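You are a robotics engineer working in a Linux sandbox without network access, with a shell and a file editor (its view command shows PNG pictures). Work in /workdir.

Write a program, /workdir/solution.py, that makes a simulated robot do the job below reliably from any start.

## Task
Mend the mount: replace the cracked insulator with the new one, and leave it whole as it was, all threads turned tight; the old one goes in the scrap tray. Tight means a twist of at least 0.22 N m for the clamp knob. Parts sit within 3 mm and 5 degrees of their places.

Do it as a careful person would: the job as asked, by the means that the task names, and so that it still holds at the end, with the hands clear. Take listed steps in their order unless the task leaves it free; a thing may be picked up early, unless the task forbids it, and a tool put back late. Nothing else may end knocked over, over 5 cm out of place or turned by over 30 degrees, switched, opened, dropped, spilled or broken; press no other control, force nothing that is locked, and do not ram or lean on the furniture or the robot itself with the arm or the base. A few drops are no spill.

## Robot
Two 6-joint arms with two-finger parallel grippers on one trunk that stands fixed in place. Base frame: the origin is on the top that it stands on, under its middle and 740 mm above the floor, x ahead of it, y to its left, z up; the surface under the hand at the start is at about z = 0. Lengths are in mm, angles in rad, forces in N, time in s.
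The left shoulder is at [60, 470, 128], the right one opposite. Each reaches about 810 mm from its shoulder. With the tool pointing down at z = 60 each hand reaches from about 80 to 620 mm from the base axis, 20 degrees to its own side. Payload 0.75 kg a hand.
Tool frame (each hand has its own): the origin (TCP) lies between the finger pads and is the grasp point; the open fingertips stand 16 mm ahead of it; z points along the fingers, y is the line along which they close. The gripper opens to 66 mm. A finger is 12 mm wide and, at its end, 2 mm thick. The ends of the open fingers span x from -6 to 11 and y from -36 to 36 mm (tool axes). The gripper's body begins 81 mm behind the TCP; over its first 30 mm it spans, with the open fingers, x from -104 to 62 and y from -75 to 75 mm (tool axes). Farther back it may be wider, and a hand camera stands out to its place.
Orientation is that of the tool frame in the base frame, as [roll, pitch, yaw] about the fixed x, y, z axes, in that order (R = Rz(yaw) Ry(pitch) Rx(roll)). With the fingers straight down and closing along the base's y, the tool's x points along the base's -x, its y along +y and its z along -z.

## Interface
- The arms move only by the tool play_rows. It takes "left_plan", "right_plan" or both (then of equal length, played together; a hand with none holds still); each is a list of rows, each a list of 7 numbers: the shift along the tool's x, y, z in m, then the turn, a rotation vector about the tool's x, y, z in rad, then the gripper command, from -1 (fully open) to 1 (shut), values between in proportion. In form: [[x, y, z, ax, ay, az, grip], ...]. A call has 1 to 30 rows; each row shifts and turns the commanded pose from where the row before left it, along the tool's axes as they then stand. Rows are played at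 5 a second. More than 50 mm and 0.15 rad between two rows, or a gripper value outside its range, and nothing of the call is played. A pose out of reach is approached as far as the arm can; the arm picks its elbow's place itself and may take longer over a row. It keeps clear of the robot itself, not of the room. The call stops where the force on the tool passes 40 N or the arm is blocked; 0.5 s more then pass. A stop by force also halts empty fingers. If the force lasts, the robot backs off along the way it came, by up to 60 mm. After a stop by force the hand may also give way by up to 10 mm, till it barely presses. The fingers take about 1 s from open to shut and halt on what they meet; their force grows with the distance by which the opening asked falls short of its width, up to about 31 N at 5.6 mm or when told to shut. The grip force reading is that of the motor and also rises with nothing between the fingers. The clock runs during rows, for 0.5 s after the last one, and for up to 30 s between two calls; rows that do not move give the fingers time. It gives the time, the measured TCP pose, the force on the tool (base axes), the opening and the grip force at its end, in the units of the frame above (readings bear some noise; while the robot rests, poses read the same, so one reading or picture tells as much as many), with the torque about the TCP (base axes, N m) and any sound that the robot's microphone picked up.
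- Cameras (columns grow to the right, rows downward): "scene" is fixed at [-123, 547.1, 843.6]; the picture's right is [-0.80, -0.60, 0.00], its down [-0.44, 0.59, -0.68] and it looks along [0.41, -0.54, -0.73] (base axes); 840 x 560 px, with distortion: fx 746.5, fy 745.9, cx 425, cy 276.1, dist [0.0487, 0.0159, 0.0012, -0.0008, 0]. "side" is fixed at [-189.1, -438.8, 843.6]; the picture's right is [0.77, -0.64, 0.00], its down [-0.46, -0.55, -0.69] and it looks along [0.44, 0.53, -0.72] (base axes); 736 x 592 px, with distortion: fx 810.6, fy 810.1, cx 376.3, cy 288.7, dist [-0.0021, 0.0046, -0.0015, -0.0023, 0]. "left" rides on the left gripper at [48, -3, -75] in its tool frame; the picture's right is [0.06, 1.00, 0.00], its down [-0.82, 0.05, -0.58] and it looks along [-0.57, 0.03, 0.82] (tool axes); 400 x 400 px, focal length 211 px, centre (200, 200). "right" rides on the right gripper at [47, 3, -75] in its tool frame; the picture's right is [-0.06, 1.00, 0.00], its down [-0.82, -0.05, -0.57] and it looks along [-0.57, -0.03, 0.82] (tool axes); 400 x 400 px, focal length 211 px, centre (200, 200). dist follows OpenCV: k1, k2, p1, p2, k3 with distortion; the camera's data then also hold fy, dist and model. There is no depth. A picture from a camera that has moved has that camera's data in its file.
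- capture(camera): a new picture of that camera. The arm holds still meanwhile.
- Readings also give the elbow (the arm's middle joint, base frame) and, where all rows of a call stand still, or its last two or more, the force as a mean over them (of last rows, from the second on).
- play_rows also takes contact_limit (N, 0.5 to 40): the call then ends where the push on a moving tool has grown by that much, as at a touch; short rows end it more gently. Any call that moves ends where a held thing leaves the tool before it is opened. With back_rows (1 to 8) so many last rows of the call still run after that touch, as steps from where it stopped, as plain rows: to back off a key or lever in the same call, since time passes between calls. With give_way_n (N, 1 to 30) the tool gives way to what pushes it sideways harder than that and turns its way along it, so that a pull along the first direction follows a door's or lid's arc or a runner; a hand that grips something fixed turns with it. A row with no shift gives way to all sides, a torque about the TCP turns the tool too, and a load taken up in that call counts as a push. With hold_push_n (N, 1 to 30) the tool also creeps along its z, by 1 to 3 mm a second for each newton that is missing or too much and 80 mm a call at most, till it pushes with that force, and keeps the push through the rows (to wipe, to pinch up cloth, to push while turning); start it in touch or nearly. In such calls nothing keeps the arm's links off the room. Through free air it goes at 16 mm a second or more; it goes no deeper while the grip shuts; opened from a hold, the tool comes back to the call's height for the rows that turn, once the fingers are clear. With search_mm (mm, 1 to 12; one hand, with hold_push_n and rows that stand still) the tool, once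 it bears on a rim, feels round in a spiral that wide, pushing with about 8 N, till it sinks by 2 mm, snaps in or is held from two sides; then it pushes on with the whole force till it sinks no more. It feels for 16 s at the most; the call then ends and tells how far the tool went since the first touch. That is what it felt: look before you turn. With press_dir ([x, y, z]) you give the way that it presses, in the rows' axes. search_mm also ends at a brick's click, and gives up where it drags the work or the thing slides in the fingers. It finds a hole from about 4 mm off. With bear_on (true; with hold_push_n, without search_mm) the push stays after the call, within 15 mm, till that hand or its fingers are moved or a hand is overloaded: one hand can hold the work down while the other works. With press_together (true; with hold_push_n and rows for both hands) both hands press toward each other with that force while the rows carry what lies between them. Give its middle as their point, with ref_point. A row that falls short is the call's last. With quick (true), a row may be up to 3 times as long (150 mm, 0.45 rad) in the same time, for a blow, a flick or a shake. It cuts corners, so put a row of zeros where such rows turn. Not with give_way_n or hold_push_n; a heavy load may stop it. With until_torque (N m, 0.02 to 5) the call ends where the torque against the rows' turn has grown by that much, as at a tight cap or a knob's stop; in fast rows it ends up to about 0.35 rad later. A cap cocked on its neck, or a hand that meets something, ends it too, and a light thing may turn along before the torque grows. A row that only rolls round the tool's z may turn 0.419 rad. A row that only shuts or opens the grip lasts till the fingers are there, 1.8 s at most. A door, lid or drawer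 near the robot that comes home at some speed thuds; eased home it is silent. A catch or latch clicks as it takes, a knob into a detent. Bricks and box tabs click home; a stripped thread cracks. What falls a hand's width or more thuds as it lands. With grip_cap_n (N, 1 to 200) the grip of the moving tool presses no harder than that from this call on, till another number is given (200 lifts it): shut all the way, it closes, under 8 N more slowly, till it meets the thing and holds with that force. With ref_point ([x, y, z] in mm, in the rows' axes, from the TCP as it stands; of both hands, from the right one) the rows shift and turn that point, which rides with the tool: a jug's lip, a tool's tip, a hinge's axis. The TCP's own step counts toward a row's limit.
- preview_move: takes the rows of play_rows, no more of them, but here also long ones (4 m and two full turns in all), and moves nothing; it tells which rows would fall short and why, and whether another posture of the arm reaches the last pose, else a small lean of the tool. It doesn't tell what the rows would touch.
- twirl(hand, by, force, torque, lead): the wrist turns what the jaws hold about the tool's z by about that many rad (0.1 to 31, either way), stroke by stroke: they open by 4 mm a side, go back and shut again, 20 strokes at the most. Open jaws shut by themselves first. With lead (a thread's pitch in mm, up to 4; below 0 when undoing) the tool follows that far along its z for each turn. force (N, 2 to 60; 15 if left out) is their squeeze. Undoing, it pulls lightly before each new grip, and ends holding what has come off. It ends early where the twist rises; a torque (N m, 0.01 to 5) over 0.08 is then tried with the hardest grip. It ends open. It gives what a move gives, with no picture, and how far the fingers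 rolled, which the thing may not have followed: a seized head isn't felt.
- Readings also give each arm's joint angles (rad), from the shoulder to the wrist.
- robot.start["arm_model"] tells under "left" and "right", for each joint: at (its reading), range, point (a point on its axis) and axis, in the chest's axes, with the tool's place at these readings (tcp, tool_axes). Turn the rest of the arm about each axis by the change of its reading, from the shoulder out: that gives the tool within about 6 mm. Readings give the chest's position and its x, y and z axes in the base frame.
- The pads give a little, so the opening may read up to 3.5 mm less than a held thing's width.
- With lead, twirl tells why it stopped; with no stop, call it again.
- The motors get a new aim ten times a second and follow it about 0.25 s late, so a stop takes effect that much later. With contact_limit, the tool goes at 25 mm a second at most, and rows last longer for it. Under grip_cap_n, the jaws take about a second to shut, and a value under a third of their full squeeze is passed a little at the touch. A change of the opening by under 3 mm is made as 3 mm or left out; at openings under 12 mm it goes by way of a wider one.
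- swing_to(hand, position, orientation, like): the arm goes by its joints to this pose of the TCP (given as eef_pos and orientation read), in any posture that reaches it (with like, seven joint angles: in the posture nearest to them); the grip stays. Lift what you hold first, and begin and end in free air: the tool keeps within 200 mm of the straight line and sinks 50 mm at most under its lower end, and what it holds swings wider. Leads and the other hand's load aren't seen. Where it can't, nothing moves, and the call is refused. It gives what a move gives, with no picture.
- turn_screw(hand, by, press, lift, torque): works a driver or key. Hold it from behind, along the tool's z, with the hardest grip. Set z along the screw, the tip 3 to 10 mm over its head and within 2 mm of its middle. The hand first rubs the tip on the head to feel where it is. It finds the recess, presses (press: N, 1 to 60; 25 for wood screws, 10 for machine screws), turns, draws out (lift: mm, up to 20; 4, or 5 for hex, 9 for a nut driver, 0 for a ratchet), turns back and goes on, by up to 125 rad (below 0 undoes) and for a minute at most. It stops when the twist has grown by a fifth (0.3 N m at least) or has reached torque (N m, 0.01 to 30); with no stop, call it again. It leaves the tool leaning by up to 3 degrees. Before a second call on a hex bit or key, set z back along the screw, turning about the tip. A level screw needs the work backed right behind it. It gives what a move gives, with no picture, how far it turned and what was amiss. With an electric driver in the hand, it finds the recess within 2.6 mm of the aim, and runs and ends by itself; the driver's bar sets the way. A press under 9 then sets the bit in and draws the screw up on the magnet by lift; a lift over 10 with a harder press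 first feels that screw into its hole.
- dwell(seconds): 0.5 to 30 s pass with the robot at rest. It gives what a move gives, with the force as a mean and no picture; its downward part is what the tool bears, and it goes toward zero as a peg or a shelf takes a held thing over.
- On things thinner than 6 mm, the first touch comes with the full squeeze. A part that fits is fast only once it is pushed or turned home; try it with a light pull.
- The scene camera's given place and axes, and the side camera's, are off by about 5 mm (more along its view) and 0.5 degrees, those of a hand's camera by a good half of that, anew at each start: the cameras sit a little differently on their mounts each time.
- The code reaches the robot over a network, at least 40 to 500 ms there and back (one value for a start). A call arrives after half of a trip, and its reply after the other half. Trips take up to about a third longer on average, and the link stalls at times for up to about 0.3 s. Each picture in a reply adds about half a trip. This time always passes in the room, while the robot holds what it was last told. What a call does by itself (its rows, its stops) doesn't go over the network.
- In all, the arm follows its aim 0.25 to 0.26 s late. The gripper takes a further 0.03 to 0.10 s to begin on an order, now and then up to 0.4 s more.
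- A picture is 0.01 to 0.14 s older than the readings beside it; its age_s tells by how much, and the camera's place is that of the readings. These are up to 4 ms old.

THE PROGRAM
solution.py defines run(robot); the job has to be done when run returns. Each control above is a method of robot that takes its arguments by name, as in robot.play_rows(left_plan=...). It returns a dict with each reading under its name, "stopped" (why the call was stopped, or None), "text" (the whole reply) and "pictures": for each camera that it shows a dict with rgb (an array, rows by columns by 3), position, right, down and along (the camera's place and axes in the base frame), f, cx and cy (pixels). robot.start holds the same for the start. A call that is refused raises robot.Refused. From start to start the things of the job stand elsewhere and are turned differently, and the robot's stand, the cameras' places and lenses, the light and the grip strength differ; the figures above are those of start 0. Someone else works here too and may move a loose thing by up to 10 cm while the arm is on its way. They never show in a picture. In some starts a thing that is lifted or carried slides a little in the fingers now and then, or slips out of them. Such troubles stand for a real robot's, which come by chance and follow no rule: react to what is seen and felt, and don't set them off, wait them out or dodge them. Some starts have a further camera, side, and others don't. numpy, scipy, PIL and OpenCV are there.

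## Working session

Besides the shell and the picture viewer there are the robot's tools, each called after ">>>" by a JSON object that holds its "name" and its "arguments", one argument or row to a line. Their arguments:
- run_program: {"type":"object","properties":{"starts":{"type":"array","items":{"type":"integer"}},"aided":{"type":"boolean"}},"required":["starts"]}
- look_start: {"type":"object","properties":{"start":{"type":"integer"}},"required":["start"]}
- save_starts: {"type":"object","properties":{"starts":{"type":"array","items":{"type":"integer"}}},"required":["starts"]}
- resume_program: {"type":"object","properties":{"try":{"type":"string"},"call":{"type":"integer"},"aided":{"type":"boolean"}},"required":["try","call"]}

Start 0 reads:
time: 0.0
left_eef_pos: [277.5, 220.0, 308.4]
left_orientation: [3.134, -0.007, 3.14]
left_wrist_force: [0.1, 1.0, -0.6]
left_torque: [0.02, 0.02, 0.03]
left_width: 65.9
left_grip_force: 0.0
left_joint angles: [0.853, -0.054, 0.0, 1.365, 0.002, 1.841, 0.853]
left_elbow: [89.0, 436.8, 431.0]
right_eef_pos: [287.2, -42.9, 255.4]
right_orientation: [-3.131, -0.005, 3.141]
right_wrist_force: [-0.3, -0.3, -0.3]
right_torque: [0.0, -0.01, 0.01]
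right_width: 65.9
right_grip_force: 0.1
right_joint angles: [1.082, 0.529, 0.0, 0.71, 0.0, 1.916, 1.08]
right_elbow: [154.9, -290.9, 356.9]
chest position: [-0.2, 0.1, 128.0]
chest axes: [[1.0, -0.0002, 0.0], [0.0002, 1.0, 0.0], [0.0, 0.0, 1.0]]
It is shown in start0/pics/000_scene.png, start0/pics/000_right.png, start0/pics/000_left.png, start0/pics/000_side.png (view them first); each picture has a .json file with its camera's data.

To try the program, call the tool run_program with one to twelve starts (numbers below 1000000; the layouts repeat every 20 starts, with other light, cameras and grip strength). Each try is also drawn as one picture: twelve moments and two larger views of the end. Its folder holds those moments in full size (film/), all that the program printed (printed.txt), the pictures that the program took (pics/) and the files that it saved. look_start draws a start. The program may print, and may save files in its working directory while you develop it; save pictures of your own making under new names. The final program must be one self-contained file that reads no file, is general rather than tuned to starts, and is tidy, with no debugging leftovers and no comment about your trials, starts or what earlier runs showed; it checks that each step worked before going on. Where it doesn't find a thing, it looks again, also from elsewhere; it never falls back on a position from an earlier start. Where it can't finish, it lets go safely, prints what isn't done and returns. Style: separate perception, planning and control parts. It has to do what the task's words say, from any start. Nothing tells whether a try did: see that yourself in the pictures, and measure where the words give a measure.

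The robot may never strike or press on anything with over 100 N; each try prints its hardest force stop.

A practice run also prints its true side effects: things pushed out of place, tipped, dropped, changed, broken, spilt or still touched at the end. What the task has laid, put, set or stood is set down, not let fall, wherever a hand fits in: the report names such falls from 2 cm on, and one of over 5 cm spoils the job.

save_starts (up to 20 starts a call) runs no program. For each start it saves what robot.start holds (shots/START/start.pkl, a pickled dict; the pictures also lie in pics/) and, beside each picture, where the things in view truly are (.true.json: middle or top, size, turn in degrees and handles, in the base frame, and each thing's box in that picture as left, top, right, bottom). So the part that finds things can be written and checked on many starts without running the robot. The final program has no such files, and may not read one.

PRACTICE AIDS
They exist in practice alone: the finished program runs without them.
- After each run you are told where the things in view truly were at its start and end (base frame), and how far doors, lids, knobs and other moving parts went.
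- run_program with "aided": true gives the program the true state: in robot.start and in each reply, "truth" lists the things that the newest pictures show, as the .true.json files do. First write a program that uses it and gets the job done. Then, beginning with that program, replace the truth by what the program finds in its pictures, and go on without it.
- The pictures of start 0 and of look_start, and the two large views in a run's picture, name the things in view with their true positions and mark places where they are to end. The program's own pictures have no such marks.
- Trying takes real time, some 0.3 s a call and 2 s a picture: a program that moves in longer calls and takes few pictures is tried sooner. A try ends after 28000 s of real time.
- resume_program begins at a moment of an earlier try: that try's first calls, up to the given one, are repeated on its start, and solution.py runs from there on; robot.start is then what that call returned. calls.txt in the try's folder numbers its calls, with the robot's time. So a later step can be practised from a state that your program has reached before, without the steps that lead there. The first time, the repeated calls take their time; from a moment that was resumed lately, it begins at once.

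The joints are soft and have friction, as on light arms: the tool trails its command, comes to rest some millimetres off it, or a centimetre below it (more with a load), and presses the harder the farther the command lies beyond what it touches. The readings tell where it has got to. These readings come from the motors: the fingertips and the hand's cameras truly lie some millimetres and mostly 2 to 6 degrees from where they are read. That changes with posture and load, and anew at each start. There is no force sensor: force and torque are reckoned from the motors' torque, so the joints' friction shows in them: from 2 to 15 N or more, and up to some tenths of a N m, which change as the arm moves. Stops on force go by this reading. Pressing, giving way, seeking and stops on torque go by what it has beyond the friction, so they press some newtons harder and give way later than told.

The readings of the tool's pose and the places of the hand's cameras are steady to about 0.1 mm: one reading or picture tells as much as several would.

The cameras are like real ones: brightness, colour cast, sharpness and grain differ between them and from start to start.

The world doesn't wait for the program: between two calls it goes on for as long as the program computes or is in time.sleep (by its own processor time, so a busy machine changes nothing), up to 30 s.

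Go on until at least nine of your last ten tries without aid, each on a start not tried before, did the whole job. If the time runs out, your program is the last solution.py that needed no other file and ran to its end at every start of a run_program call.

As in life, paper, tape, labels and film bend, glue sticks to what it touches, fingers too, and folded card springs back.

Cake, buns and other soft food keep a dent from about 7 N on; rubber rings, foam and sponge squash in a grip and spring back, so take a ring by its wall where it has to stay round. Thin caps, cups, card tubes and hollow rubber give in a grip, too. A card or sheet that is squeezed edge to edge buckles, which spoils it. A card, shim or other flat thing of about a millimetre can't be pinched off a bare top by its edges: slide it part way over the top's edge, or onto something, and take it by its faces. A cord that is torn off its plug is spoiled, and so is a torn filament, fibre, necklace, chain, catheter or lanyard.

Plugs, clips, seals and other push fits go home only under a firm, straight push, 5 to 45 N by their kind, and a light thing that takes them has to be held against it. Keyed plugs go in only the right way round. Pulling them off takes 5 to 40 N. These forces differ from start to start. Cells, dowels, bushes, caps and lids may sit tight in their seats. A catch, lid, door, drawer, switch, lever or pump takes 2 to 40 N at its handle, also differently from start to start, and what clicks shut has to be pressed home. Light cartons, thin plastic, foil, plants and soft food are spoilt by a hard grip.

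```bash
cd /workdir; ls -laR . | head -50; cat start0/pics/*.json; nproc; free -g; python3 -c "import numpy, scipy, cv2, PIL; print(numpy.__version__, scipy.__version__, cv2.__version__, PIL.__version__)"
```

```text
.:
total 16
drwxr-xr-x  4 agent agent 4096 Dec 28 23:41 .
drwxr-xr-x 22 root  root  4096 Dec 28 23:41 ..
drwxr-xr-x  2 agent agent 4096 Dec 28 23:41 pics
drwxr-xr-x  3 agent agent 4096 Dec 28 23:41 start0

./pics:
total 8
drwxr-xr-x 2 agent agent 4096 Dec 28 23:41 .
drwxr-xr-x 4 agent agent 4096 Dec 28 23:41 ..

./start0:
total 12
drwxr-xr-x 3 agent agent 4096 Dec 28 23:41 .
drwxr-xr-x 4 agent agent 4096 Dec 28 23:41 ..
drwxr-xr-x 2 agent agent 4096 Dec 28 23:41 pics

./start0/pics:
total 1648
drwxr-xr-x 2 agent agent   4096 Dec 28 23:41 .
drwxr-xr-x 3 agent agent   4096 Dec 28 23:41 ..
-rw-r--r-- 1 agent agent    195 Jan  1  1970 000_left.json
-rw-r--r-- 1 agent agent 236974 Jan  1  1970 000_left.png
-rw-r--r-- 1 agent agent    195 Jan  1  1970 000_right.json
-rw-r--r-- 1 agent agent 236807 Jan  1  1970 000_right.png
-rw-r--r-- 1 agent agent    272 Jan  1  1970 000_scene.json
-rw-r--r-- 1 agent agent 576102 Jan  1  1970 000_scene.png
-rw-r--r-- 1 agent agent    275 Jan  1  1970 000_side.json
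-rw-r--r-- 1 agent agent 609228 Jan  1  1970 000_side.png
{"position": [229.9, 216.5, 384.2], "right": [-0.0587, 0.9982, 0.0072], "down": [0.8208, 0.0442, 0.5696], "along": [0.5682, 0.0393, -0.8219], "f": 210.7, "cx": 200.0, "cy": 200.0, "age_s": 0.027}{"position": [240.8, -39.9, 331.5], "right": [0.0596, 0.9982, -0.0111], "down": [0.82, -0.0426, 0.5707], "along": [0.5692, -0.0431, -0.8211], "f": 210.7, "cx": 200.0, "cy": 200.0, "age_s": 0.029}{"position": [-123.0, 547.1, 843.6], "right": [-0.8008, -0.599, 0.0], "down": [-0.44, 0.5883, -0.6785], "along": [0.4064, -0.5433, -0.7346], "f": 746.5, "cx": 425.0, "cy": 276.1, "fy": 745.9, "dist": [0.0487, 0.0159, 0.0012, -0.0008, 0], "model": "radial", "age_s": 0.027}{"position": [-189.1, -438.8, 843.6], "right": [0.7686, -0.6397, 0.0], "down": [-0.4617, -0.5548, -0.6921], "along": [0.4428, 0.532, -0.7218], "f": 810.6, "cx": 376.3, "cy": 288.7, "fy": 810.1, "dist": [-0.0021, 0.0046, -0.0015, -0.0023, 0], "model": "radial", "age_s": 0.02}2
               total        used        free      shared  buff/cache   available
Mem:               3           0           3           0           0           3
Swap:              0           0           0
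2.3.5 1.16.1 4.12.0 12.3.0
```

View /workdir/start0/pics/000_scene.png

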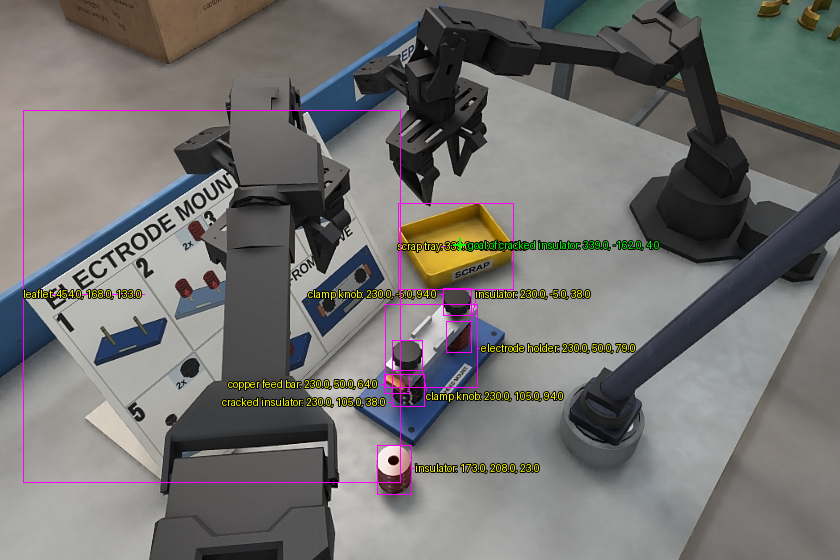

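View /workdir/start0/pics/000_side.png

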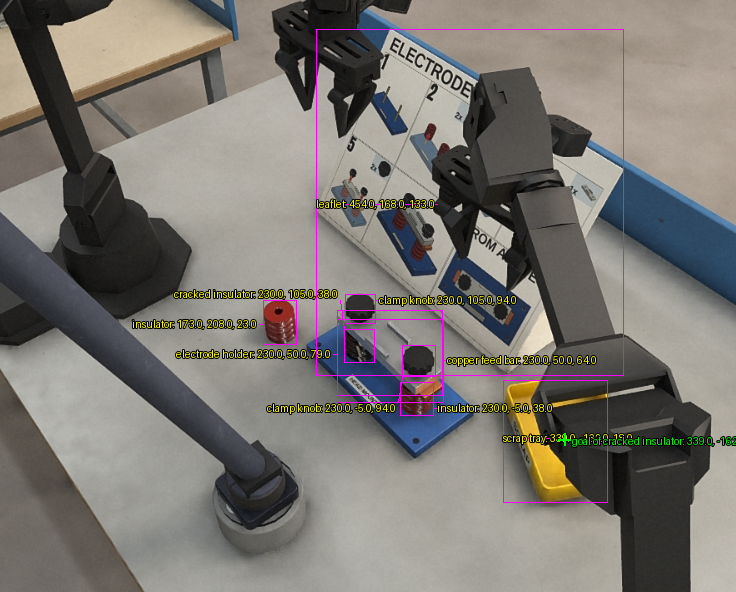

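View /workdir/start0/pics/000_right.png

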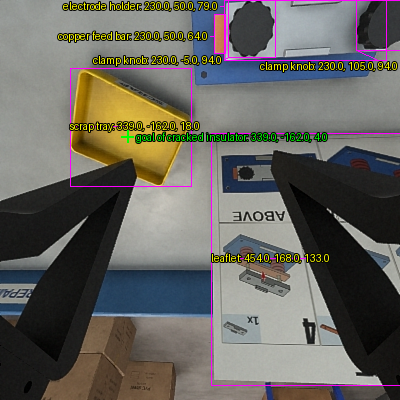

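View /workdir/start0/pics/000_left.png

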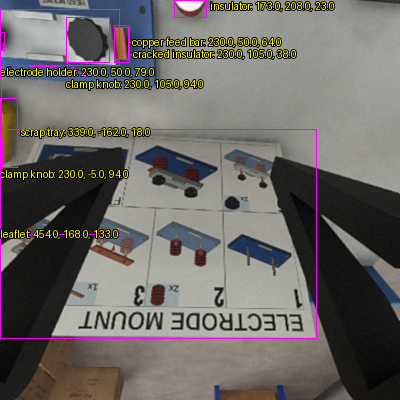

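>>> {"name": "save_starts", "arguments": {
  "starts": [0,1,2,3,4,5,6,7,8,9,10,11,12,13,14,15,16,17,18,19]
}}

```text
shots/0: start.pkl, pics/000_scene.true.json, pics/000_right.true.json, pics/000_left.true.json, pics/000_side.true.json
shots/1: start.pkl, pics/000_scene.true.json, pics/000_right.true.json, pics/000_left.true.json, pics/000_side.true.json
shots/2: start.pkl, pics/000_scene.true.json, pics/000_right.true.json, pics/000_left.true.json, pics/000_side.true.json
shots/3: start.pkl, pics/000_scene.true.json, pics/000_right.true.json, pics/000_left.true.json, pics/000_side.true.json
shots/4: start.pkl, pics/000_scene.true.json, pics/000_right.true.json, pics/000_left.true.json, pics/000_side.true.json
shots/5: start.pkl, pics/000_scene.true.json, pics/000_right.true.json, pics/000_left.true.json, pics/000_side.true.json
shots/6: start.pkl, pics/000_scene.true.json, pics/000_right.true.json, pics/000_left.true.json, pics/000_side.true.json
shots/7: start.pkl, pics/000_scene.true.json, pics/000_right.true.json, pics/000_left.true.json, pics/000_side.true.json
shots/8: start.pkl, pics/000_scene.true.json, pics/000_right.true.json, pics/000_left.true.json, pics/000_side.true.json
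shots/9: start.pkl, pics/000_scene.true.json, pics/000_right.true.json, pics/000_left.true.json, pics/000_side.true.json
shots/10: start.pkl, pics/000_scene.true.json, pics/000_right.true.json, pics/000_left.true.json, pics/000_side.true.json
shots/11: start.pkl, pics/000_scene.true.json, pics/000_right.true.json, pics/000_left.true.json, pics/000_side.true.json
shots/12: start.pkl, pics/000_scene.true.json, pics/000_right.true.json, pics/000_left.true.json, pics/000_side.true.json
shots/13: start.pkl, pics/000_scene.true.json, pics/000_right.true.json, pics/000_left.true.json, pics/000_side.true.json
shots/14: start.pkl, pics/000_scene.true.json, pics/000_right.true.json, pics/000_left.true.json, pics/000_side.true.json
shots/15: start.pkl, pics/000_scene.true.json, pics/000_right.true.json, pics/000_left.true.json, pics/000_side.true.json
shots/16: start.pkl, pics/000_scene.true.json, pics/000_right.true.json, pics/000_left.true.json, pics/000_side.true.json
shots/17: start.pkl, pics/000_scene.true.json, pics/000_right.true.json, pics/000_left.true.json, pics/000_side.true.json
shots/18: start.pkl, pics/000_scene.true.json, pics/000_right.true.json, pics/000_left.true.json, pics/000_side.true.json
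shots/19: start.pkl, pics/000_scene.true.json, pics/000_right.true.json, pics/000_left.true.json, pics/000_side.true.json
```

```bash
cd /workdir; ls shots/0 shots/0/pics; cat shots/0/pics/000_scene.true.json; python3 -c "
import pickle
s=pickle.load(open('shots/0/start.pkl','rb'))
for k,v in s.items():
    if k=='pictures':
        for c,p in v.items():
            print(c,{a:(b if a!='rgb' else b.shape) for a,b in p.items()})
    else: print(k,repr(v))
"
```

```text
shots/0:
pics
start.pkl

shots/0/pics:
000_left.json
000_left.png
000_left.true.json
000_right.json
000_right.png
000_right.true.json
000_scene.json
000_scene.png
000_scene.true.json
000_side.json
000_side.png
000_side.true.json
{"time_s": 0.0, "things": [{"name": "insulator", "centre": [173.0, 208.0, 23.0], "size": [41.0, 41.0, 45.0], "yaw": -57.0, "tilt": 0, "foot_top_z": [0.0, 45.0], "box": [377, 445, 411, 494]}, {"name": "insulator", "centre": [230.0, -5.0, 38.0], "size": [41.0, 41.0, 45.0], "yaw": -90.0, "tilt": 0, "foot_top_z": [15.0, 60.0], "box": [446, 321, 471, 352]}, {"name": "copper feed bar", "centre": [230.0, 50.0, 64.0], "size": [170.0, 30.0, 8.0], "yaw": -90.0, "tilt": 0, "foot_top_z": [60.0, 68.0], "box": [384, 374, 409, 393]}, {"name": "electrode holder", "centre": [230.0, 50.0, 79.0], "size": [150.0, 42.0, 22.0], "yaw": -90.0, "tilt": 0, "foot_top_z": [68.0, 90.0], "box": [385, 304, 477, 387]}, {"name": "clamp knob", "centre": [230.0, 105.0, 94.0], "size": [37.0, 37.0, 24.0], "yaw": -90.0, "tilt": 0, "foot_top_z": [82.0, 106.0], "box": [392, 340, 422, 370]}, {"name": "clamp knob", "centre": [230.0, -5.0, 94.0], "size": [37.0, 37.0, 24.0], "yaw": -90.0, "tilt": 0, "foot_top_z": [82.0, 106.0], "box": [443, 288, 471, 315]}, {"name": "cracked insulator", "centre": [230.0, 105.0, 38.0], "size":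 [41.0, 41.0, 45.0], "yaw": -90.0, "tilt": 0, "foot_top_z": [15.0, 60.0], "box": [392, 374, 424, 406]}, {"name": "scrap tray", "top": [339.0, -162.0, 4.0], "size": [144.0, 114.0], "yaw": -119.0}, {"name": "scrap tray", "centre": [339.0, -162.0, 18.0], "size": [150.0, 120.0, 35.0], "yaw": -119.0, "tilt": 0, "foot_top_z": [0.0, 35.0], "box": [398, 203, 513, 289]}, {"name": "leaflet", "centre": [454.0, 168.0, 133.0], "size": [420.0, 193.0, 265.0], "yaw": -90.0, "tilt": 0, "foot_top_z": [0.0, 265.0], "box": [23, 110, 400, 482]}]}stopped None
text 'time: 0.0\nleft_eef_pos: [277.5, 220.0, 308.4]\nleft_orientation: [3.134, -0.007, 3.14]\nleft_wrist_force: [0.1, 1.0, -0.6]\nleft_torque: [0.02, 0.02, 0.03]\nleft_width: 65.9\nleft_grip_force: 0.0\nleft_joint angles: [0.853, -0.054, 0.0, 1.365, 0.002, 1.841, 0.853]\nleft_elbow: [89.0, 436.8, 431.0]\nright_eef_pos: [287.2, -42.9, 255.4]\nright_orientation: [-3.131, -0.005, 3.141]\nright_wrist_force: [-0.3, -0.3, -0.3]\nright_torque: [0.0, -0.01, 0.01]\nright_width: 65.9\nright_grip_force: 0.1\nright_joint angles: [1.082, 0.529, 0.0, 0.71, 0.0, 1.916, 1.08]\nright_elbow: [154.9, -290.9, 356.9]\nchest position: [-0.2, 0.1, 128.0]\nchest axes: [[1.0, -0.0002, 0.0], [0.0002, 1.0, 0.0], [0.0, 0.0, 1.0]]'
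time 0.0
left_eef_pos [277.5, 220.0, 308.4]
left_orientation [3.134, -0.007, 3.14]
left_wrist_force [0.1, 1.0, -0.6]
left_torque [0.02, 0.02, 0.03]
left_width 65.9
left_grip_force 0.0
left_joint angles [0.853, -0.054, 0.0, 1.365, 0.002, 1.841, 0.853]
left_elbow [89.0, 436.8, 431.0]
right_eef_pos [287.2, -42.9, 255.4]
right_orientation [-3.131, -0.005, 3.141]
right_wrist_force [-0.3, -0.3, -0.3]
right_torque [0.0, -0.01, 0.01]
right_width 65.9
right_grip_force 0.1
right_joint angles [1.082, 0.529, 0.0, 0.71, 0.0, 1.916, 1.08]
right_elbow [154.9, -290.9, 356.9]
chest position [-0.2, 0.1, 128.0]
chest axes [[1.0, -0.0002, 0.0], [0.0002, 1.0, 0.0], [0.0, 0.0, 1.0]]
scene {'position': array([-123. ,  547.1,  843.6]), 'right': array([-0.8008, -0.599 ,  0.    ]), 'down': array([-0.44  ,  0.5883, -0.6785]), 'along': array([ 0.4064, -0.5433, -0.7346]), 'f': 746.5, 'cx': 425.0, 'cy': 276.1, 'fy': 745.9, 'dist': array([ 0.0487,  0.0159,  0.0012, -0.0008,  0.    ]), 'model': 'radial', 'age_s': 0.027, 'rgb': (560, 840, 3)}
right {'position': array([240.8, -39.9, 331.5]), 'right': array([ 0.0596,  0.9982, -0.0111]), 'down': array([ 0.82  , -0.0426,  0.5707]), 'along': array([ 0.5692, -0.0431, -0.8211]), 'f': 210.7, 'cx': 200.0, 'cy': 200.0, 'age_s': 0.029, 'rgb': (400, 400, 3)}
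left {'position': array([229.9, 216.5, 384.2]), 'right': array([-0.0587,  0.9982,  0.0072]), 'down': array([0.8208, 0.0442, 0.5696]), 'along': array([ 0.5682,  0.0393, -0.8219]), 'f': 210.7, 'cx': 200.0, 'cy': 200.0, 'age_s': 0.027, 'rgb': (400, 400, 3)}
side {'position': array([-189.1, -438.8,  843.6]), 'right': array([ 0.7686, -0.6397,  0.    ]), 'down': array([-0.4617, -0.5548, -0.6921]), 'along': array([ 0.4428,  0.532 , -0.7218]), 'f': 810.6, 'cx': 376.3, 'cy': 288.7, 'fy': 810.1, 'dist': array([-0.0021,  0.0046, -0.0015, -0.0023,  0.    ]), 'model': 'radial', 'age_s': 0.02, 'rgb': (592, 736, 3)}
arm_model {'left': {'at': [0.85399, -0.05358, 0.00017, 1.36397, 0.0014, 1.84115, 0.85277], 'range': [[-3.05433, 3.05433], [-1.81514, 1.22173], [0.0, 0.0], [0.03491, 3.10669], [-3.05433, 3.05433], [-1.8326, 2.19911], [-3.05433, 3.05433]], 'point': [[60.0, 470.0, -48.0], [60.0, 470.0, 0.0], [60.0, 470.0, 0.0], [88.5, 437.3, 302.8], [215.5, 291.6, 354.3], [279.0, 218.7, 380.0], [278.2, 219.4, 275.3]], 'axis': [[0.0, 0.0, -1.0], [0.7539, 0.657, 0.0], [0.0, 0.0, 0.0], [0.7539, 0.657, 0.0], [-0.6349, 0.7285, -0.2574], [0.7541, 0.6567, -0.0013], [0.0076, -0.0067, 0.9999]], 'slides': [False, False, False, False, False, False, False], 'tcp': [277.5, 220.1, 180.3], 'tool_axes': [[-1.0, 0.0007, 0.0068], [0.0008, 1.0, 0.0067], [-0.0068, 0.0067, -1.0]]}, 'right': {'at': [1.08176, 0.52849, 0.0, 0.70983, 0.0007, 1.9162, 1.08071], 'range': [[-3.05433, 3.05433], [-1.81514, 1.22173], [0.0, 0.0], [0.03491, 3.10669], [-3.05433, 3.05433], [-1.8326, 2.19911], [-3.05433, 3.05433]], 'point': [[60.0, -470.0, -48.0], [60.0, -470.0, 0.0], [60.0, -470.0, 0.0], [155.2, -291.1, 229.1], [244.0, -124.2, 294.3], [288.4, -40.7, 327.0], [287.8, -41.9, 222.2]], 'axis': [[0.0, 0.0, 1.0], [-0.8828, 0.4698, 0.0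], [0.0, 0.0, 0.0], [-0.8828, 0.4698, 0.0], [0.4441, 0.8344, 0.3264], [-0.8829, 0.4696, 0.0006], [-0.0066, -0.0111, -0.9999]], 'slides': [False, False, False, False, False, False, False], 'tcp': [287.2, -42.9, 127.3], 'tool_axes': [[-1.0, -0.0004, 0.0058], [-0.0005, 0.9999, -0.0111], [-0.0058, -0.0111, -0.9999]]}}
```

```bash
cd /workdir; cat > tools_list.py <<'E'
import json,pickle,glob,sys
for i in range(20):
    s=pickle.load(open(f'shots/{i}/start.pkl','rb'))
    print('==',i,list(s['pictures']),s['left_eef_pos'],s['right_eef_pos'],s['arm_model']['left']['point'][1],s['arm_model']['right']['point'][1],s['chest position'], s['pictures']['scene']['position'],s['pictures']['scene']['f'],s['pictures']['scene']['rgb'].shape,s['pictures']['left']['f'],s['pictures']['left']['rgb'].shape)
    seen={}
    for f in glob.glob(f'shots/{i}/pics/*.true.json'):
        for t in json.load(open(f))['things']:
            if 'centre' in t: seen[(t['name'],tuple(t['centre']))]=t
    for k,t in sorted(seen.items()): print('   ',t['name'],t['centre'],t['size'],t['yaw'],t['tilt'],t['foot_top_z'])
E
python3 tools_list.py
```

```text
== 0 ['scene', 'right', 'left', 'side'] [277.5, 220.0, 308.4] [287.2, -42.9, 255.4] [60.0, 470.0, 0.0] [60.0, -470.0, 0.0] [-0.2, 0.1, 128.0] [-123.   547.1  843.6] 746.5 (560, 840, 3) 210.7 (400, 400, 3)
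    clamp knob [230.0, -5.0, 94.0] [37.0, 37.0, 24.0] -90.0 0 [82.0, 106.0]
    clamp knob [230.0, 105.0, 94.0] [37.0, 37.0, 24.0] -90.0 0 [82.0, 106.0]
    copper feed bar [230.0, 50.0, 64.0] [170.0, 30.0, 8.0] -90.0 0 [60.0, 68.0]
    cracked insulator [230.0, 105.0, 38.0] [41.0, 41.0, 45.0] -90.0 0 [15.0, 60.0]
    electrode holder [230.0, 50.0, 79.0] [150.0, 42.0, 22.0] -90.0 0 [68.0, 90.0]
    insulator [173.0, 208.0, 23.0] [41.0, 41.0, 45.0] -57.0 0 [0.0, 45.0]
    insulator [230.0, -5.0, 38.0] [41.0, 41.0, 45.0] -90.0 0 [15.0, 60.0]
    leaflet [454.0, 168.0, 133.0] [420.0, 193.0, 265.0] -90.0 0 [0.0, 265.0]
    scrap tray [339.0, -162.0, 18.0] [150.0, 120.0, 35.0] -119.0 0 [0.0, 35.0]
== 1 ['scene', 'right', 'left', 'side'] [286.0, 306.3, 341.7] [300.2, -470.1, 326.0] [60.0, 470.0, 0.0] [60.0, -470.0, 0.0] [0.1, 0.1, 128.1] [-249.6 -410.3  873.6] 668.6 (560, 840, 3) 210.7 (400, 400, 3)
    clamp knob [280.0, 45.0, 94.0] [37.0, 37.0, 24.0] -90.0 0 [82.0, 106.0]
    clamp knob [280.0, 155.0, 94.0] [37.0, 37.0, 24.0] -90.0 0 [82.0, 106.0]
    copper feed bar [280.0, 100.0, 64.0] [170.0, 30.0, 8.0] -90.0 0 [60.0, 68.0]
    cracked insulator [280.0, 155.0, 38.0] [41.0, 41.0, 45.0] -90.0 0 [15.0, 60.0]
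    electrode holder [280.0, 100.0, 79.0] [150.0, 42.0, 22.0] -90.0 0 [68.0, 90.0]
    insulator [280.0, 45.0, 38.0] [41.0, 41.0, 45.0] -90.0 0 [15.0, 60.0]
    insulator [352.0, 257.0, 23.0] [41.0, 41.0, 45.0] -142.0 0 [0.0, 45.0]
    scrap tray [133.0, -198.0, 18.0] [150.0, 120.0, 35.0] -82.0 0 [0.0, 35.0]
== 2 ['scene', 'right', 'left', 'side'] [319.9, 270.5, 281.8] [300.4, -470.0, 326.8] [60.0, 470.0, 0.0] [60.0, -470.0, 0.0] [-0.1, -0.1, 127.9] [-36.5 427.  902.5] 579.8 (560, 840, 3) 210.7 (400, 400, 3)
    clamp knob [280.0, 45.0, 94.0] [37.0, 37.0, 24.0] -90.0 0 [82.0, 106.0]
    clamp knob [280.0, 155.0, 94.0] [37.0, 37.0, 24.0] -90.0 0 [82.0, 106.0]
    copper feed bar [280.0, 100.0, 64.0] [170.0, 30.0, 8.0] -90.0 0 [60.0, 68.0]
    cracked insulator [280.0, 155.0, 38.0] [41.0, 41.0, 45.0] -90.0 0 [15.0, 60.0]
    electrode holder [280.0, 100.0, 79.0] [150.0, 42.0, 22.0] -90.0 0 [68.0, 90.0]
    insulator [258.0, 328.0, 23.0] [41.0, 41.0, 45.0] 98.0 0 [0.0, 45.0]
    insulator [280.0, 45.0, 38.0] [41.0, 41.0, 45.0] -90.0 0 [15.0, 60.0]
    leaflet [572.0, -14.0, 133.0] [420.0, 193.0, 265.0] -89.0 0 [0.0, 265.0]
    scrap tray [304.0, -197.0, 18.0] [150.0, 120.0, 35.0] -81.0 0 [0.0, 35.0]
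== 3 ['scene', 'right', 'left', 'side'] [291.7, 335.2, 257.2] [300.4, -470.3, 325.9] [60.0, 470.0, 0.0] [60.0, -470.0, 0.0] [-0.1, 0.1, 128.1] [-199.  -123.9 1041.8] 679.5 (560, 840, 3) 210.7 (400, 400, 3)
    clamp knob [230.0, 95.0, 94.0] [37.0, 37.0, 24.0] -90.0 0 [82.0, 106.0]
    clamp knob [230.0, 205.0, 94.0] [37.0, 37.0, 24.0] -90.0 0 [82.0, 106.0]
    copper feed bar [230.0, 150.0, 64.0] [170.0, 30.0, 8.0] -90.0 0 [60.0, 68.0]
    cracked insulator [230.0, 205.0, 38.0] [41.0, 41.0, 45.0] -90.0 0 [15.0, 60.0]
    electrode holder [230.0, 150.0, 79.0] [150.0, 42.0, 22.0] -90.0 0 [68.0, 90.0]
    insulator [136.0, 242.0, 23.0] [41.0, 41.0, 45.0] -79.0 0 [0.0, 45.0]
    insulator [230.0, 95.0, 38.0] [41.0, 41.0, 45.0] -90.0 0 [15.0, 60.0]
    leaflet [482.0, 27.0, 133.0] [420.0, 193.0, 265.0] -87.0 0 [0.0, 265.0]
== 4 ['scene', 'right', 'left', 'side'] [259.5, 328.1, 368.0] [300.5, -469.8, 326.4] [60.0, 470.0, 0.0] [60.0, -470.0, 0.0] [0.1, -0.1, 127.9] [-117.6  465.8  821.9] 631.5 (560, 840, 3) 210.7 (400, 400, 3)
    clamp knob [230.0, 95.0, 94.0] [37.0, 37.0, 24.0] -90.0 0 [82.0, 106.0]
    clamp knob [230.0, 205.0, 94.0] [37.0, 37.0, 24.0] -90.0 0 [82.0, 106.0]
    copper feed bar [230.0, 150.0, 64.0] [170.0, 30.0, 8.0] -90.0 0 [60.0, 68.0]
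    cracked insulator [230.0, 205.0, 38.0] [41.0, 41.0, 45.0] -90.0 0 [15.0, 60.0]
    electrode holder [230.0, 150.0, 79.0] [150.0, 42.0, 22.0] -90.0 0 [68.0, 90.0]
    insulator [230.0, 95.0, 38.0] [41.0, 41.0, 45.0] -90.0 0 [15.0, 60.0]
    insulator [339.0, 143.0, 23.0] [41.0, 41.0, 45.0] 161.0 0 [0.0, 45.0]
    scrap tray [251.0, -195.0, 18.0] [150.0, 120.0, 35.0] -59.0 0 [0.0, 35.0]
== 5 ['scene', 'right', 'left', 'side'] [311.2, 329.5, 290.5] [300.5, -470.1, 326.1] [60.0, 470.0, 0.0] [60.0, -470.0, 0.0] [-0.0, -0.1, 128.1] [-138.     5.9 1059.3] 690.1 (560, 840, 3) 210.7 (400, 400, 3)
    clamp knob [230.0, 95.0, 94.0] [37.0, 37.0, 24.0] -90.0 0 [82.0, 106.0]
    clamp knob [230.0, 205.0, 94.0] [37.0, 37.0, 24.0] -90.0 0 [82.0, 106.0]
    copper feed bar [230.0, 150.0, 64.0] [170.0, 30.0, 8.0] -90.0 0 [60.0, 68.0]
    cracked insulator [230.0, 205.0, 38.0] [41.0, 41.0, 45.0] -90.0 0 [15.0, 60.0]
    electrode holder [230.0, 150.0, 79.0] [150.0, 42.0, 22.0] -90.0 0 [68.0, 90.0]
    insulator [90.0, 129.0, 23.0] [41.0, 41.0, 45.0] -96.0 0 [0.0, 45.0]
    insulator [230.0, 95.0, 38.0] [41.0, 41.0, 45.0] -90.0 0 [15.0, 60.0]
    leaflet [451.0, 176.0, 133.0] [420.0, 193.0, 265.0] -71.0 0 [0.0, 265.0]
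    scrap tray [204.0, -194.0, 18.0] [150.0, 120.0, 35.0] -59.0 0 [0.0, 35.0]
== 6 ['scene', 'right', 'left', 'side'] [320.2, 151.5, 255.6] [334.2, -119.0, 254.9] [60.0, 470.0, 0.0] [60.0, -470.0, 0.0] [-0.2, -0.0, 128.2] [-106.5  -47.2 1320.8] 746.5 (560, 840, 3) 210.7 (400, 400, 3)
    clamp knob [280.0, -55.0, 94.0] [37.0, 37.0, 24.0] -90.0 0 [82.0, 106.0]
    clamp knob [280.0, 55.0, 94.0] [37.0, 37.0, 24.0] -90.0 0 [82.0, 106.0]
    copper feed bar [280.0, 0.0, 64.0] [170.0, 30.0, 8.0] -90.0 0 [60.0, 68.0]
    cracked insulator [280.0, 55.0, 38.0] [41.0, 41.0, 45.0] -90.0 0 [15.0, 60.0]
    electrode holder [280.0, 0.0, 79.0] [150.0, 42.0, 22.0] -90.0 0 [68.0, 90.0]
    insulator [250.0, 192.0, 23.0] [41.0, 41.0, 45.0] -78.0 0 [0.0, 45.0]
    insulator [280.0, -55.0, 38.0] [41.0, 41.0, 45.0] -90.0 0 [15.0, 60.0]
    leaflet [582.0, -28.0, 133.0] [420.0, 193.0, 265.0] -99.0 0 [0.0, 265.0]
    scrap tray [332.0, -228.0, 18.0] [150.0, 120.0, 35.0] -128.0 0 [0.0, 35.0]
== 7 ['scene', 'right', 'left', 'side'] [320.8, 268.2, 256.8] [288.2, -34.5, 254.7] [60.0, 470.0, 0.0] [60.0, -470.0, 0.0] [0.2, 0.2, 128.0] [-348.7  494.   625.4] 746.5 (560, 840, 3) 210.7 (400, 400, 3)
    clamp knob [230.0, -5.0, 94.0] [37.0, 37.0, 24.0] -90.0 0 [82.0, 106.0]
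    clamp knob [230.0, 105.0, 94.0] [37.0, 37.0, 24.0] -90.0 0 [82.0, 106.0]
    copper feed bar [230.0, 50.0, 64.0] [170.0, 30.0, 8.0] -90.0 0 [60.0, 68.0]
    cracked insulator [230.0, 105.0, 38.0] [41.0, 41.0, 45.0] -90.0 0 [15.0, 60.0]
    electrode holder [230.0, 50.0, 79.0] [150.0, 42.0, 22.0] -90.0 0 [68.0, 90.0]
    insulator [154.0, 145.0, 23.0] [41.0, 41.0, 45.0] -41.0 0 [0.0, 45.0]
    insulator [230.0, -5.0, 38.0] [41.0, 41.0, 45.0] -90.0 0 [15.0, 60.0]
    leaflet [542.0, -23.0, 133.0] [420.0, 193.0, 265.0] -88.0 0 [0.0, 265.0]
    scrap tray [129.0, -157.0, 18.0] [150.0, 120.0, 35.0] -68.0 0 [0.0, 35.0]
== 8 ['scene', 'right', 'left', 'side'] [397.4, 408.9, 256.8] [288.0, -35.1, 255.0] [60.0, 470.0, 0.0] [60.0, -470.0, 0.0] [0.1, -0.0, 127.9] [ -80.9  149.6 1059.5] 699.9 (560, 840, 3) 210.7 (400, 400, 3)
    clamp knob [230.0, -5.0, 94.0] [37.0, 37.0, 24.0] -90.0 0 [82.0, 106.0]
    clamp knob [230.0, 105.0, 94.0] [37.0, 37.0, 24.0] -90.0 0 [82.0, 106.0]
    copper feed bar [230.0, 50.0, 64.0] [170.0, 30.0, 8.0] -90.0 0 [60.0, 68.0]
    cracked insulator [230.0, 105.0, 38.0] [41.0, 41.0, 45.0] -90.0 0 [15.0, 60.0]
    electrode holder [230.0, 50.0, 79.0] [150.0, 42.0, 22.0] -90.0 0 [68.0, 90.0]
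    insulator [119.0, 227.0, 23.0] [41.0, 41.0, 45.0] 108.0 0 [0.0, 45.0]
    insulator [230.0, -5.0, 38.0] [41.0, 41.0, 45.0] -90.0 0 [15.0, 60.0]
    leaflet [503.0, 126.0, 133.0] [420.0, 193.0, 265.0] -91.0 0 [0.0, 265.0]
    scrap tray [98.0, -186.0, 18.0] [150.0, 120.0, 35.0] -111.0 0 [0.0, 35.0]
== 9 ['scene', 'right', 'left', 'side'] [310.5, 171.3, 255.8] [336.3, -112.2, 255.5] [60.0, 470.0, 0.0] [60.0, -470.0, 0.0] [0.1, -0.1, 128.0] [-18.6   3.4 981.9] 746.5 (560, 840, 3) 210.7 (400, 400, 3)
    clamp knob [280.0, -55.0, 94.0] [37.0, 37.0, 24.0] -90.0 0 [82.0, 106.0]
    clamp knob [280.0, 55.0, 94.0] [37.0, 37.0, 24.0] -90.0 0 [82.0, 106.0]
    copper feed bar [280.0, 0.0, 64.0] [170.0, 30.0, 8.0] -90.0 0 [60.0, 68.0]
    cracked insulator [280.0, 55.0, 38.0] [41.0, 41.0, 45.0] -90.0 0 [15.0, 60.0]
    electrode holder [280.0, 0.0, 79.0] [150.0, 42.0, 22.0] -90.0 0 [68.0, 90.0]
    insulator [280.0, -55.0, 38.0] [41.0, 41.0, 45.0] -90.0 0 [15.0, 60.0]
    insulator [313.0, 165.0, 23.0] [41.0, 41.0, 45.0] 49.0 0 [0.0, 45.0]
    leaflet [481.0, 77.0, 133.0] [420.0, 193.0, 265.0] -87.0 0 [0.0, 265.0]
    scrap tray [215.0, -196.0, 18.0] [150.0, 120.0, 35.0] -105.0 0 [0.0, 35.0]
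== 10 ['scene', 'right', 'left', 'side'] [309.7, 364.7, 326.7] [300.7, -469.9, 326.0] [60.0, 470.0, 0.0] [60.0, -470.0, 0.0] [-0.1, 0.0, 128.0] [-492.2 -485.3  700.2] 746.5 (560, 840, 3) 210.7 (400, 400, 3)
    clamp knob [280.0, 45.0, 94.0] [37.0, 37.0, 24.0] -90.0 0 [82.0, 106.0]
    clamp knob [280.0, 155.0, 94.0] [37.0, 37.0, 24.0] -90.0 0 [82.0, 106.0]
    copper feed bar [280.0, 100.0, 64.0] [170.0, 30.0, 8.0] -90.0 0 [60.0, 68.0]
    cracked insulator [280.0, 155.0, 38.0] [41.0, 41.0, 45.0] -90.0 0 [15.0, 60.0]
    electrode holder [280.0, 100.0, 79.0] [150.0, 42.0, 22.0] -90.0 0 [68.0, 90.0]
    insulator [161.0, 177.0, 23.0] [41.0, 41.0, 45.0] 114.0 0 [0.0, 45.0]
    insulator [280.0, 45.0, 38.0] [41.0, 41.0, 45.0] -90.0 0 [15.0, 60.0]
    leaflet [591.0, 156.0, 133.0] [420.0, 193.0, 265.0] -101.0 0 [0.0, 265.0]
== 11 ['scene', 'right', 'left', 'side'] [299.0, 190.6, 256.9] [288.7, -28.3, 254.6] [60.0, 470.0, 0.0] [60.0, -470.0, 0.0] [0.0, -0.1, 128.1] [-191.6  285.9 1326.2] 746.5 (560, 840, 3) 210.7 (400, 400, 3)
    clamp knob [280.0, 45.0, 94.0] [37.0, 37.0, 24.0] -90.0 0 [82.0, 106.0]
    clamp knob [280.0, 155.0, 94.0] [37.0, 37.0, 24.0] -90.0 0 [82.0, 106.0]
    copper feed bar [280.0, 100.0, 64.0] [170.0, 30.0, 8.0] -90.0 0 [60.0, 68.0]
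    cracked insulator [280.0, 155.0, 38.0] [41.0, 41.0, 45.0] -90.0 0 [15.0, 60.0]
    electrode holder [280.0, 100.0, 79.0] [150.0, 42.0, 22.0] -90.0 0 [68.0, 90.0]
    insulator [209.0, 40.0, 23.0] [41.0, 41.0, 45.0] -113.0 0 [0.0, 45.0]
    insulator [280.0, 45.0, 38.0] [41.0, 41.0, 45.0] -90.0 0 [15.0, 60.0]
    leaflet [504.0, 199.0, 133.0] [420.0, 193.0, 265.0] -105.0 0 [0.0, 265.0]
    scrap tray [260.0, -155.0, 18.0] [150.0, 120.0, 35.0] -93.0 0 [0.0, 35.0]
== 12 ['scene', 'right', 'left', 'side'] [345.4, 236.8, 256.5] [288.6, -26.9, 254.6] [60.0, 470.0, 0.0] [60.0, -470.0, 0.0] [0.1, 0.1, 128.0] [-172.    95.  1344.5] 746.5 (560, 840, 3) 210.7 (400, 400, 3)
    clamp knob [230.0, -5.0, 94.0] [37.0, 37.0, 24.0] -90.0 0 [82.0, 106.0]
    clamp knob [230.0, 105.0, 94.0] [37.0, 37.0, 24.0] -90.0 0 [82.0, 106.0]
    copper feed bar [230.0, 50.0, 64.0] [170.0, 30.0, 8.0] -90.0 0 [60.0, 68.0]
    cracked insulator [230.0, 105.0, 38.0] [41.0, 41.0, 45.0] -90.0 0 [15.0, 60.0]
    electrode holder [230.0, 50.0, 79.0] [150.0, 42.0, 22.0] -90.0 0 [68.0, 90.0]
    insulator [230.0, -5.0, 38.0] [41.0, 41.0, 45.0] -90.0 0 [15.0, 60.0]
    insulator [230.0, 204.0, 23.0] [41.0, 41.0, 45.0] 124.0 0 [0.0, 45.0]
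    leaflet [542.0, 33.0, 133.0] [420.0, 193.0, 265.0] -89.0 0 [0.0, 265.0]
    scrap tray [85.0, -188.0, 18.0] [150.0, 120.0, 35.0] -80.0 0 [0.0, 35.0]
== 13 ['scene', 'right', 'left', 'side'] [336.9, 248.4, 256.5] [341.2, -96.9, 256.0] [60.0, 470.0, 0.0] [60.0, -470.0, 0.0] [-0.1, -0.0, 127.9] [-300.1  128.  1259.1] 746.5 (560, 840, 3) 210.7 (400, 400, 3)
    clamp knob [230.0, -5.0, 94.0] [37.0, 37.0, 24.0] -90.0 0 [82.0, 106.0]
    clamp knob [230.0, 105.0, 94.0] [37.0, 37.0, 24.0] -90.0 0 [82.0, 106.0]
    copper feed bar [230.0, 50.0, 64.0] [170.0, 30.0, 8.0] -90.0 0 [60.0, 68.0]
    cracked insulator [230.0, 105.0, 38.0] [41.0, 41.0, 45.0] -90.0 0 [15.0, 60.0]
    electrode holder [230.0, 50.0, 79.0] [150.0, 42.0, 22.0] -90.0 0 [68.0, 90.0]
    insulator [150.0, 115.0, 23.0] [41.0, 41.0, 45.0] -133.0 0 [0.0, 45.0]
    insulator [230.0, -5.0, 38.0] [41.0, 41.0, 45.0] -90.0 0 [15.0, 60.0]
    leaflet [481.0, -45.0, 133.0] [420.0, 193.0, 265.0] -85.0 0 [0.0, 265.0]
    scrap tray [162.0, -154.0, 18.0] [150.0, 120.0, 35.0] -116.0 0 [0.0, 35.0]
== 14 ['scene', 'right', 'left', 'side'] [389.0, 325.7, 257.2] [345.8, -78.3, 254.9] [60.0, 470.0, 0.0] [60.0, -470.0, 0.0] [0.1, -0.1, 128.0] [-326.3 -551.  1194.3] 746.5 (560, 840, 3) 210.7 (400, 400, 3)
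    clamp knob [230.0, -5.0, 94.0] [37.0, 37.0, 24.0] -90.0 0 [82.0, 106.0]
    clamp knob [230.0, 105.0, 94.0] [37.0, 37.0, 24.0] -90.0 0 [82.0, 106.0]
    copper feed bar [230.0, 50.0, 64.0] [170.0, 30.0, 8.0] -90.0 0 [60.0, 68.0]
    cracked insulator [230.0, 105.0, 38.0] [41.0, 41.0, 45.0] -90.0 0 [15.0, 60.0]
    electrode holder [230.0, 50.0, 79.0] [150.0, 42.0, 22.0] -90.0 0 [68.0, 90.0]
    insulator [54.0, 194.0, 23.0] [41.0, 41.0, 45.0] -74.0 0 [0.0, 45.0]
    insulator [230.0, -5.0, 38.0] [41.0, 41.0, 45.0] -90.0 0 [15.0, 60.0]
    leaflet [440.0, -52.0, 133.0] [420.0, 193.0, 265.0] -84.0 0 [0.0, 265.0]
    scrap tray [189.0, -200.0, 18.0] [150.0, 120.0, 35.0] -101.0 0 [0.0, 35.0]
== 15 ['scene', 'right', 'left', 'side'] [301.2, 187.1, 303.1] [339.6, -101.9, 254.9] [60.0, 470.0, 0.0] [60.0, -470.0, 0.0] [-0.1, 0.0, 128.3] [-145.5 -678.6 1080.2] 746.5 (560, 840, 3) 210.7 (400, 400, 3)
    clamp knob [280.0, -55.0, 94.0] [37.0, 37.0, 24.0] -90.0 0 [82.0, 106.0]
    clamp knob [280.0, 55.0, 94.0] [37.0, 37.0, 24.0] -90.0 0 [82.0, 106.0]
    copper feed bar [280.0, 0.0, 64.0] [170.0, 30.0, 8.0] -90.0 0 [60.0, 68.0]
    cracked insulator [280.0, 55.0, 38.0] [41.0, 41.0, 45.0] -90.0 0 [15.0, 60.0]
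    electrode holder [280.0, 0.0, 79.0] [150.0, 42.0, 22.0] -90.0 0 [68.0, 90.0]
    insulator [259.0, 218.0, 23.0] [41.0, 41.0, 45.0] -23.0 0 [0.0, 45.0]
    insulator [280.0, -55.0, 38.0] [41.0, 41.0, 45.0] -90.0 0 [15.0, 60.0]
    leaflet [514.0, -103.0, 133.0] [420.0, 193.0, 265.0] -90.0 0 [0.0, 265.0]
    scrap tray [299.0, -201.0, 18.0] [150.0, 120.0, 35.0] -94.0 0 [0.0, 35.0]
== 16 ['scene', 'right', 'left', 'side'] [308.7, 450.5, 363.4] [300.5, -470.0, 326.0] [60.0, 470.0, 0.0] [60.0, -470.0, 0.0] [0.1, 0.2, 128.0] [-523.3  407.5  837.8] 639.2 (560, 840, 3) 210.7 (400, 400, 3)
    clamp knob [180.0, 45.0, 94.0] [37.0, 37.0, 24.0] -90.0 0 [82.0, 106.0]
    clamp knob [180.0, 155.0, 94.0] [37.0, 37.0, 24.0] -90.0 0 [82.0, 106.0]
    copper feed bar [180.0, 100.0, 64.0] [170.0, 30.0, 8.0] -90.0 0 [60.0, 68.0]
    cracked insulator [180.0, 155.0, 38.0] [41.0, 41.0, 45.0] -90.0 0 [15.0, 60.0]
    electrode holder [180.0, 100.0, 79.0] [150.0, 42.0, 22.0] -90.0 0 [68.0, 90.0]
    insulator [17.0, 242.0, 23.0] [41.0, 41.0, 45.0] -141.0 0 [0.0, 45.0]
    insulator [180.0, 45.0, 38.0] [41.0, 41.0, 45.0] -90.0 0 [15.0, 60.0]
    scrap tray [121.0, -241.0, 18.0] [150.0, 120.0, 35.0] -63.0 0 [0.0, 35.0]
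== 17 ['scene', 'right', 'left', 'side'] [300.0, 189.1, 284.5] [342.6, -90.5, 254.6] [60.0, 470.0, 0.0] [60.0, -470.0, 0.0] [0.0, -0.1, 127.9] [-253.  -343.1  920.1] 685.2 (560, 840, 3) 210.7 (400, 400, 3)
    clamp knob [230.0, -5.0, 94.0] [37.0, 37.0, 24.0] -90.0 0 [82.0, 106.0]
    clamp knob [230.0, 105.0, 94.0] [37.0, 37.0, 24.0] -90.0 0 [82.0, 106.0]
    copper feed bar [230.0, 50.0, 64.0] [170.0, 30.0, 8.0] -90.0 0 [60.0, 68.0]
    cracked insulator [230.0, 105.0, 38.0] [41.0, 41.0, 45.0] -90.0 0 [15.0, 60.0]
    electrode holder [230.0, 50.0, 79.0] [150.0, 42.0, 22.0] -90.0 0 [68.0, 90.0]
    insulator [212.0, 207.0, 23.0] [41.0, 41.0, 45.0] -90.0 0 [0.0, 45.0]
    insulator [230.0, -5.0, 38.0] [41.0, 41.0, 45.0] -90.0 0 [15.0, 60.0]
    leaflet [434.0, 178.0, 133.0] [420.0, 193.0, 265.0] -104.0 0 [0.0, 265.0]
    scrap tray [112.0, -220.0, 18.0] [150.0, 120.0, 35.0] -78.0 0 [0.0, 35.0]
== 18 ['scene', 'right', 'left', 'side'] [278.8, 219.1, 309.7] [350.5, -58.2, 254.2] [60.0, 470.0, 0.0] [60.0, -470.0, 0.0] [-0.1, 0.1, 128.1] [-106.7    4.6 1022.1] 694.9 (560, 840, 3) 210.7 (400, 400, 3)
    clamp knob [230.0, -5.0, 94.0] [37.0, 37.0, 24.0] -90.0 0 [82.0, 106.0]
    clamp knob [230.0, 105.0, 94.0] [37.0, 37.0, 24.0] -90.0 0 [82.0, 106.0]
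    copper feed bar [230.0, 50.0, 64.0] [170.0, 30.0, 8.0] -90.0 0 [60.0, 68.0]
    cracked insulator [230.0, 105.0, 38.0] [41.0, 41.0, 45.0] -90.0 0 [15.0, 60.0]
    electrode holder [230.0, 50.0, 79.0] [150.0, 42.0, 22.0] -90.0 0 [68.0, 90.0]
    insulator [230.0, -5.0, 38.0] [41.0, 41.0, 45.0] -90.0 0 [15.0, 60.0]
    insulator [240.0, 213.0, 23.0] [41.0, 41.0, 45.0] 118.0 0 [0.0, 45.0]
    leaflet [454.0, 107.0, 133.0] [420.0, 193.0, 265.0] -90.0 0 [0.0, 265.0]
    scrap tray [87.0, -187.0, 18.0] [150.0, 120.0, 35.0] -91.0 0 [0.0, 35.0]
== 19 ['scene', 'right', 'left', 'side'] [346.6, 366.8, 257.3] [300.4, -470.5, 326.2] [60.0, 470.0, 0.0] [60.0, -470.0, 0.0] [0.0, -0.1, 128.1] [-246.5 -258.4 1072.9] 562.0 (560, 840, 3) 210.7 (400, 400, 3)
    clamp knob [130.0, -5.0, 94.0] [37.0, 37.0, 24.0] -90.0 0 [82.0, 106.0]
    clamp knob [130.0, 105.0, 94.0] [37.0, 37.0, 24.0] -90.0 0 [82.0, 106.0]
    copper feed bar [130.0, 50.0, 64.0] [170.0, 30.0, 8.0] -90.0 0 [60.0, 68.0]
    cracked insulator [130.0, 105.0, 38.0] [41.0, 41.0, 45.0] -90.0 0 [15.0, 60.0]
    electrode holder [130.0, 50.0, 79.0] [150.0, 42.0, 22.0] -90.0 0 [68.0, 90.0]
    insulator [130.0, -5.0, 38.0] [41.0, 41.0, 45.0] -90.0 0 [15.0, 60.0]
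    insulator [181.0, 272.0, 23.0] [41.0, 41.0, 45.0] -6.0 0 [0.0, 45.0]
```

```bash
cd /workdir; mkdir -p v; python3 -c "
from PIL import Image
for j in range(4):
    W=Image.new('RGB',(1680,1680))
    for k in range(6):
        i=j*6+k
        if i>=20: break
        im=Image.open(f'shots/{i}/pics/000_scene.png'); print(i,im.size)
        im=im.resize((840,560))
        W.paste(im,((k%2)*840,(k//2)*560))
    W.save(f'v/sc{j}.png')
"
```

```text
0 (840, 560)
1 (840, 560)
2 (840, 560)
3 (840, 560)
4 (840, 560)
5 (840, 560)
6 (840, 560)
7 (840, 560)
8 (840, 560)
9 (840, 560)
10 (840, 560)
11 (840, 560)
12 (840, 560)
13 (840, 560)
14 (840, 560)
15 (840, 560)
16 (840, 560)
17 (840, 560)
18 (840, 560)
19 (840, 560)
```

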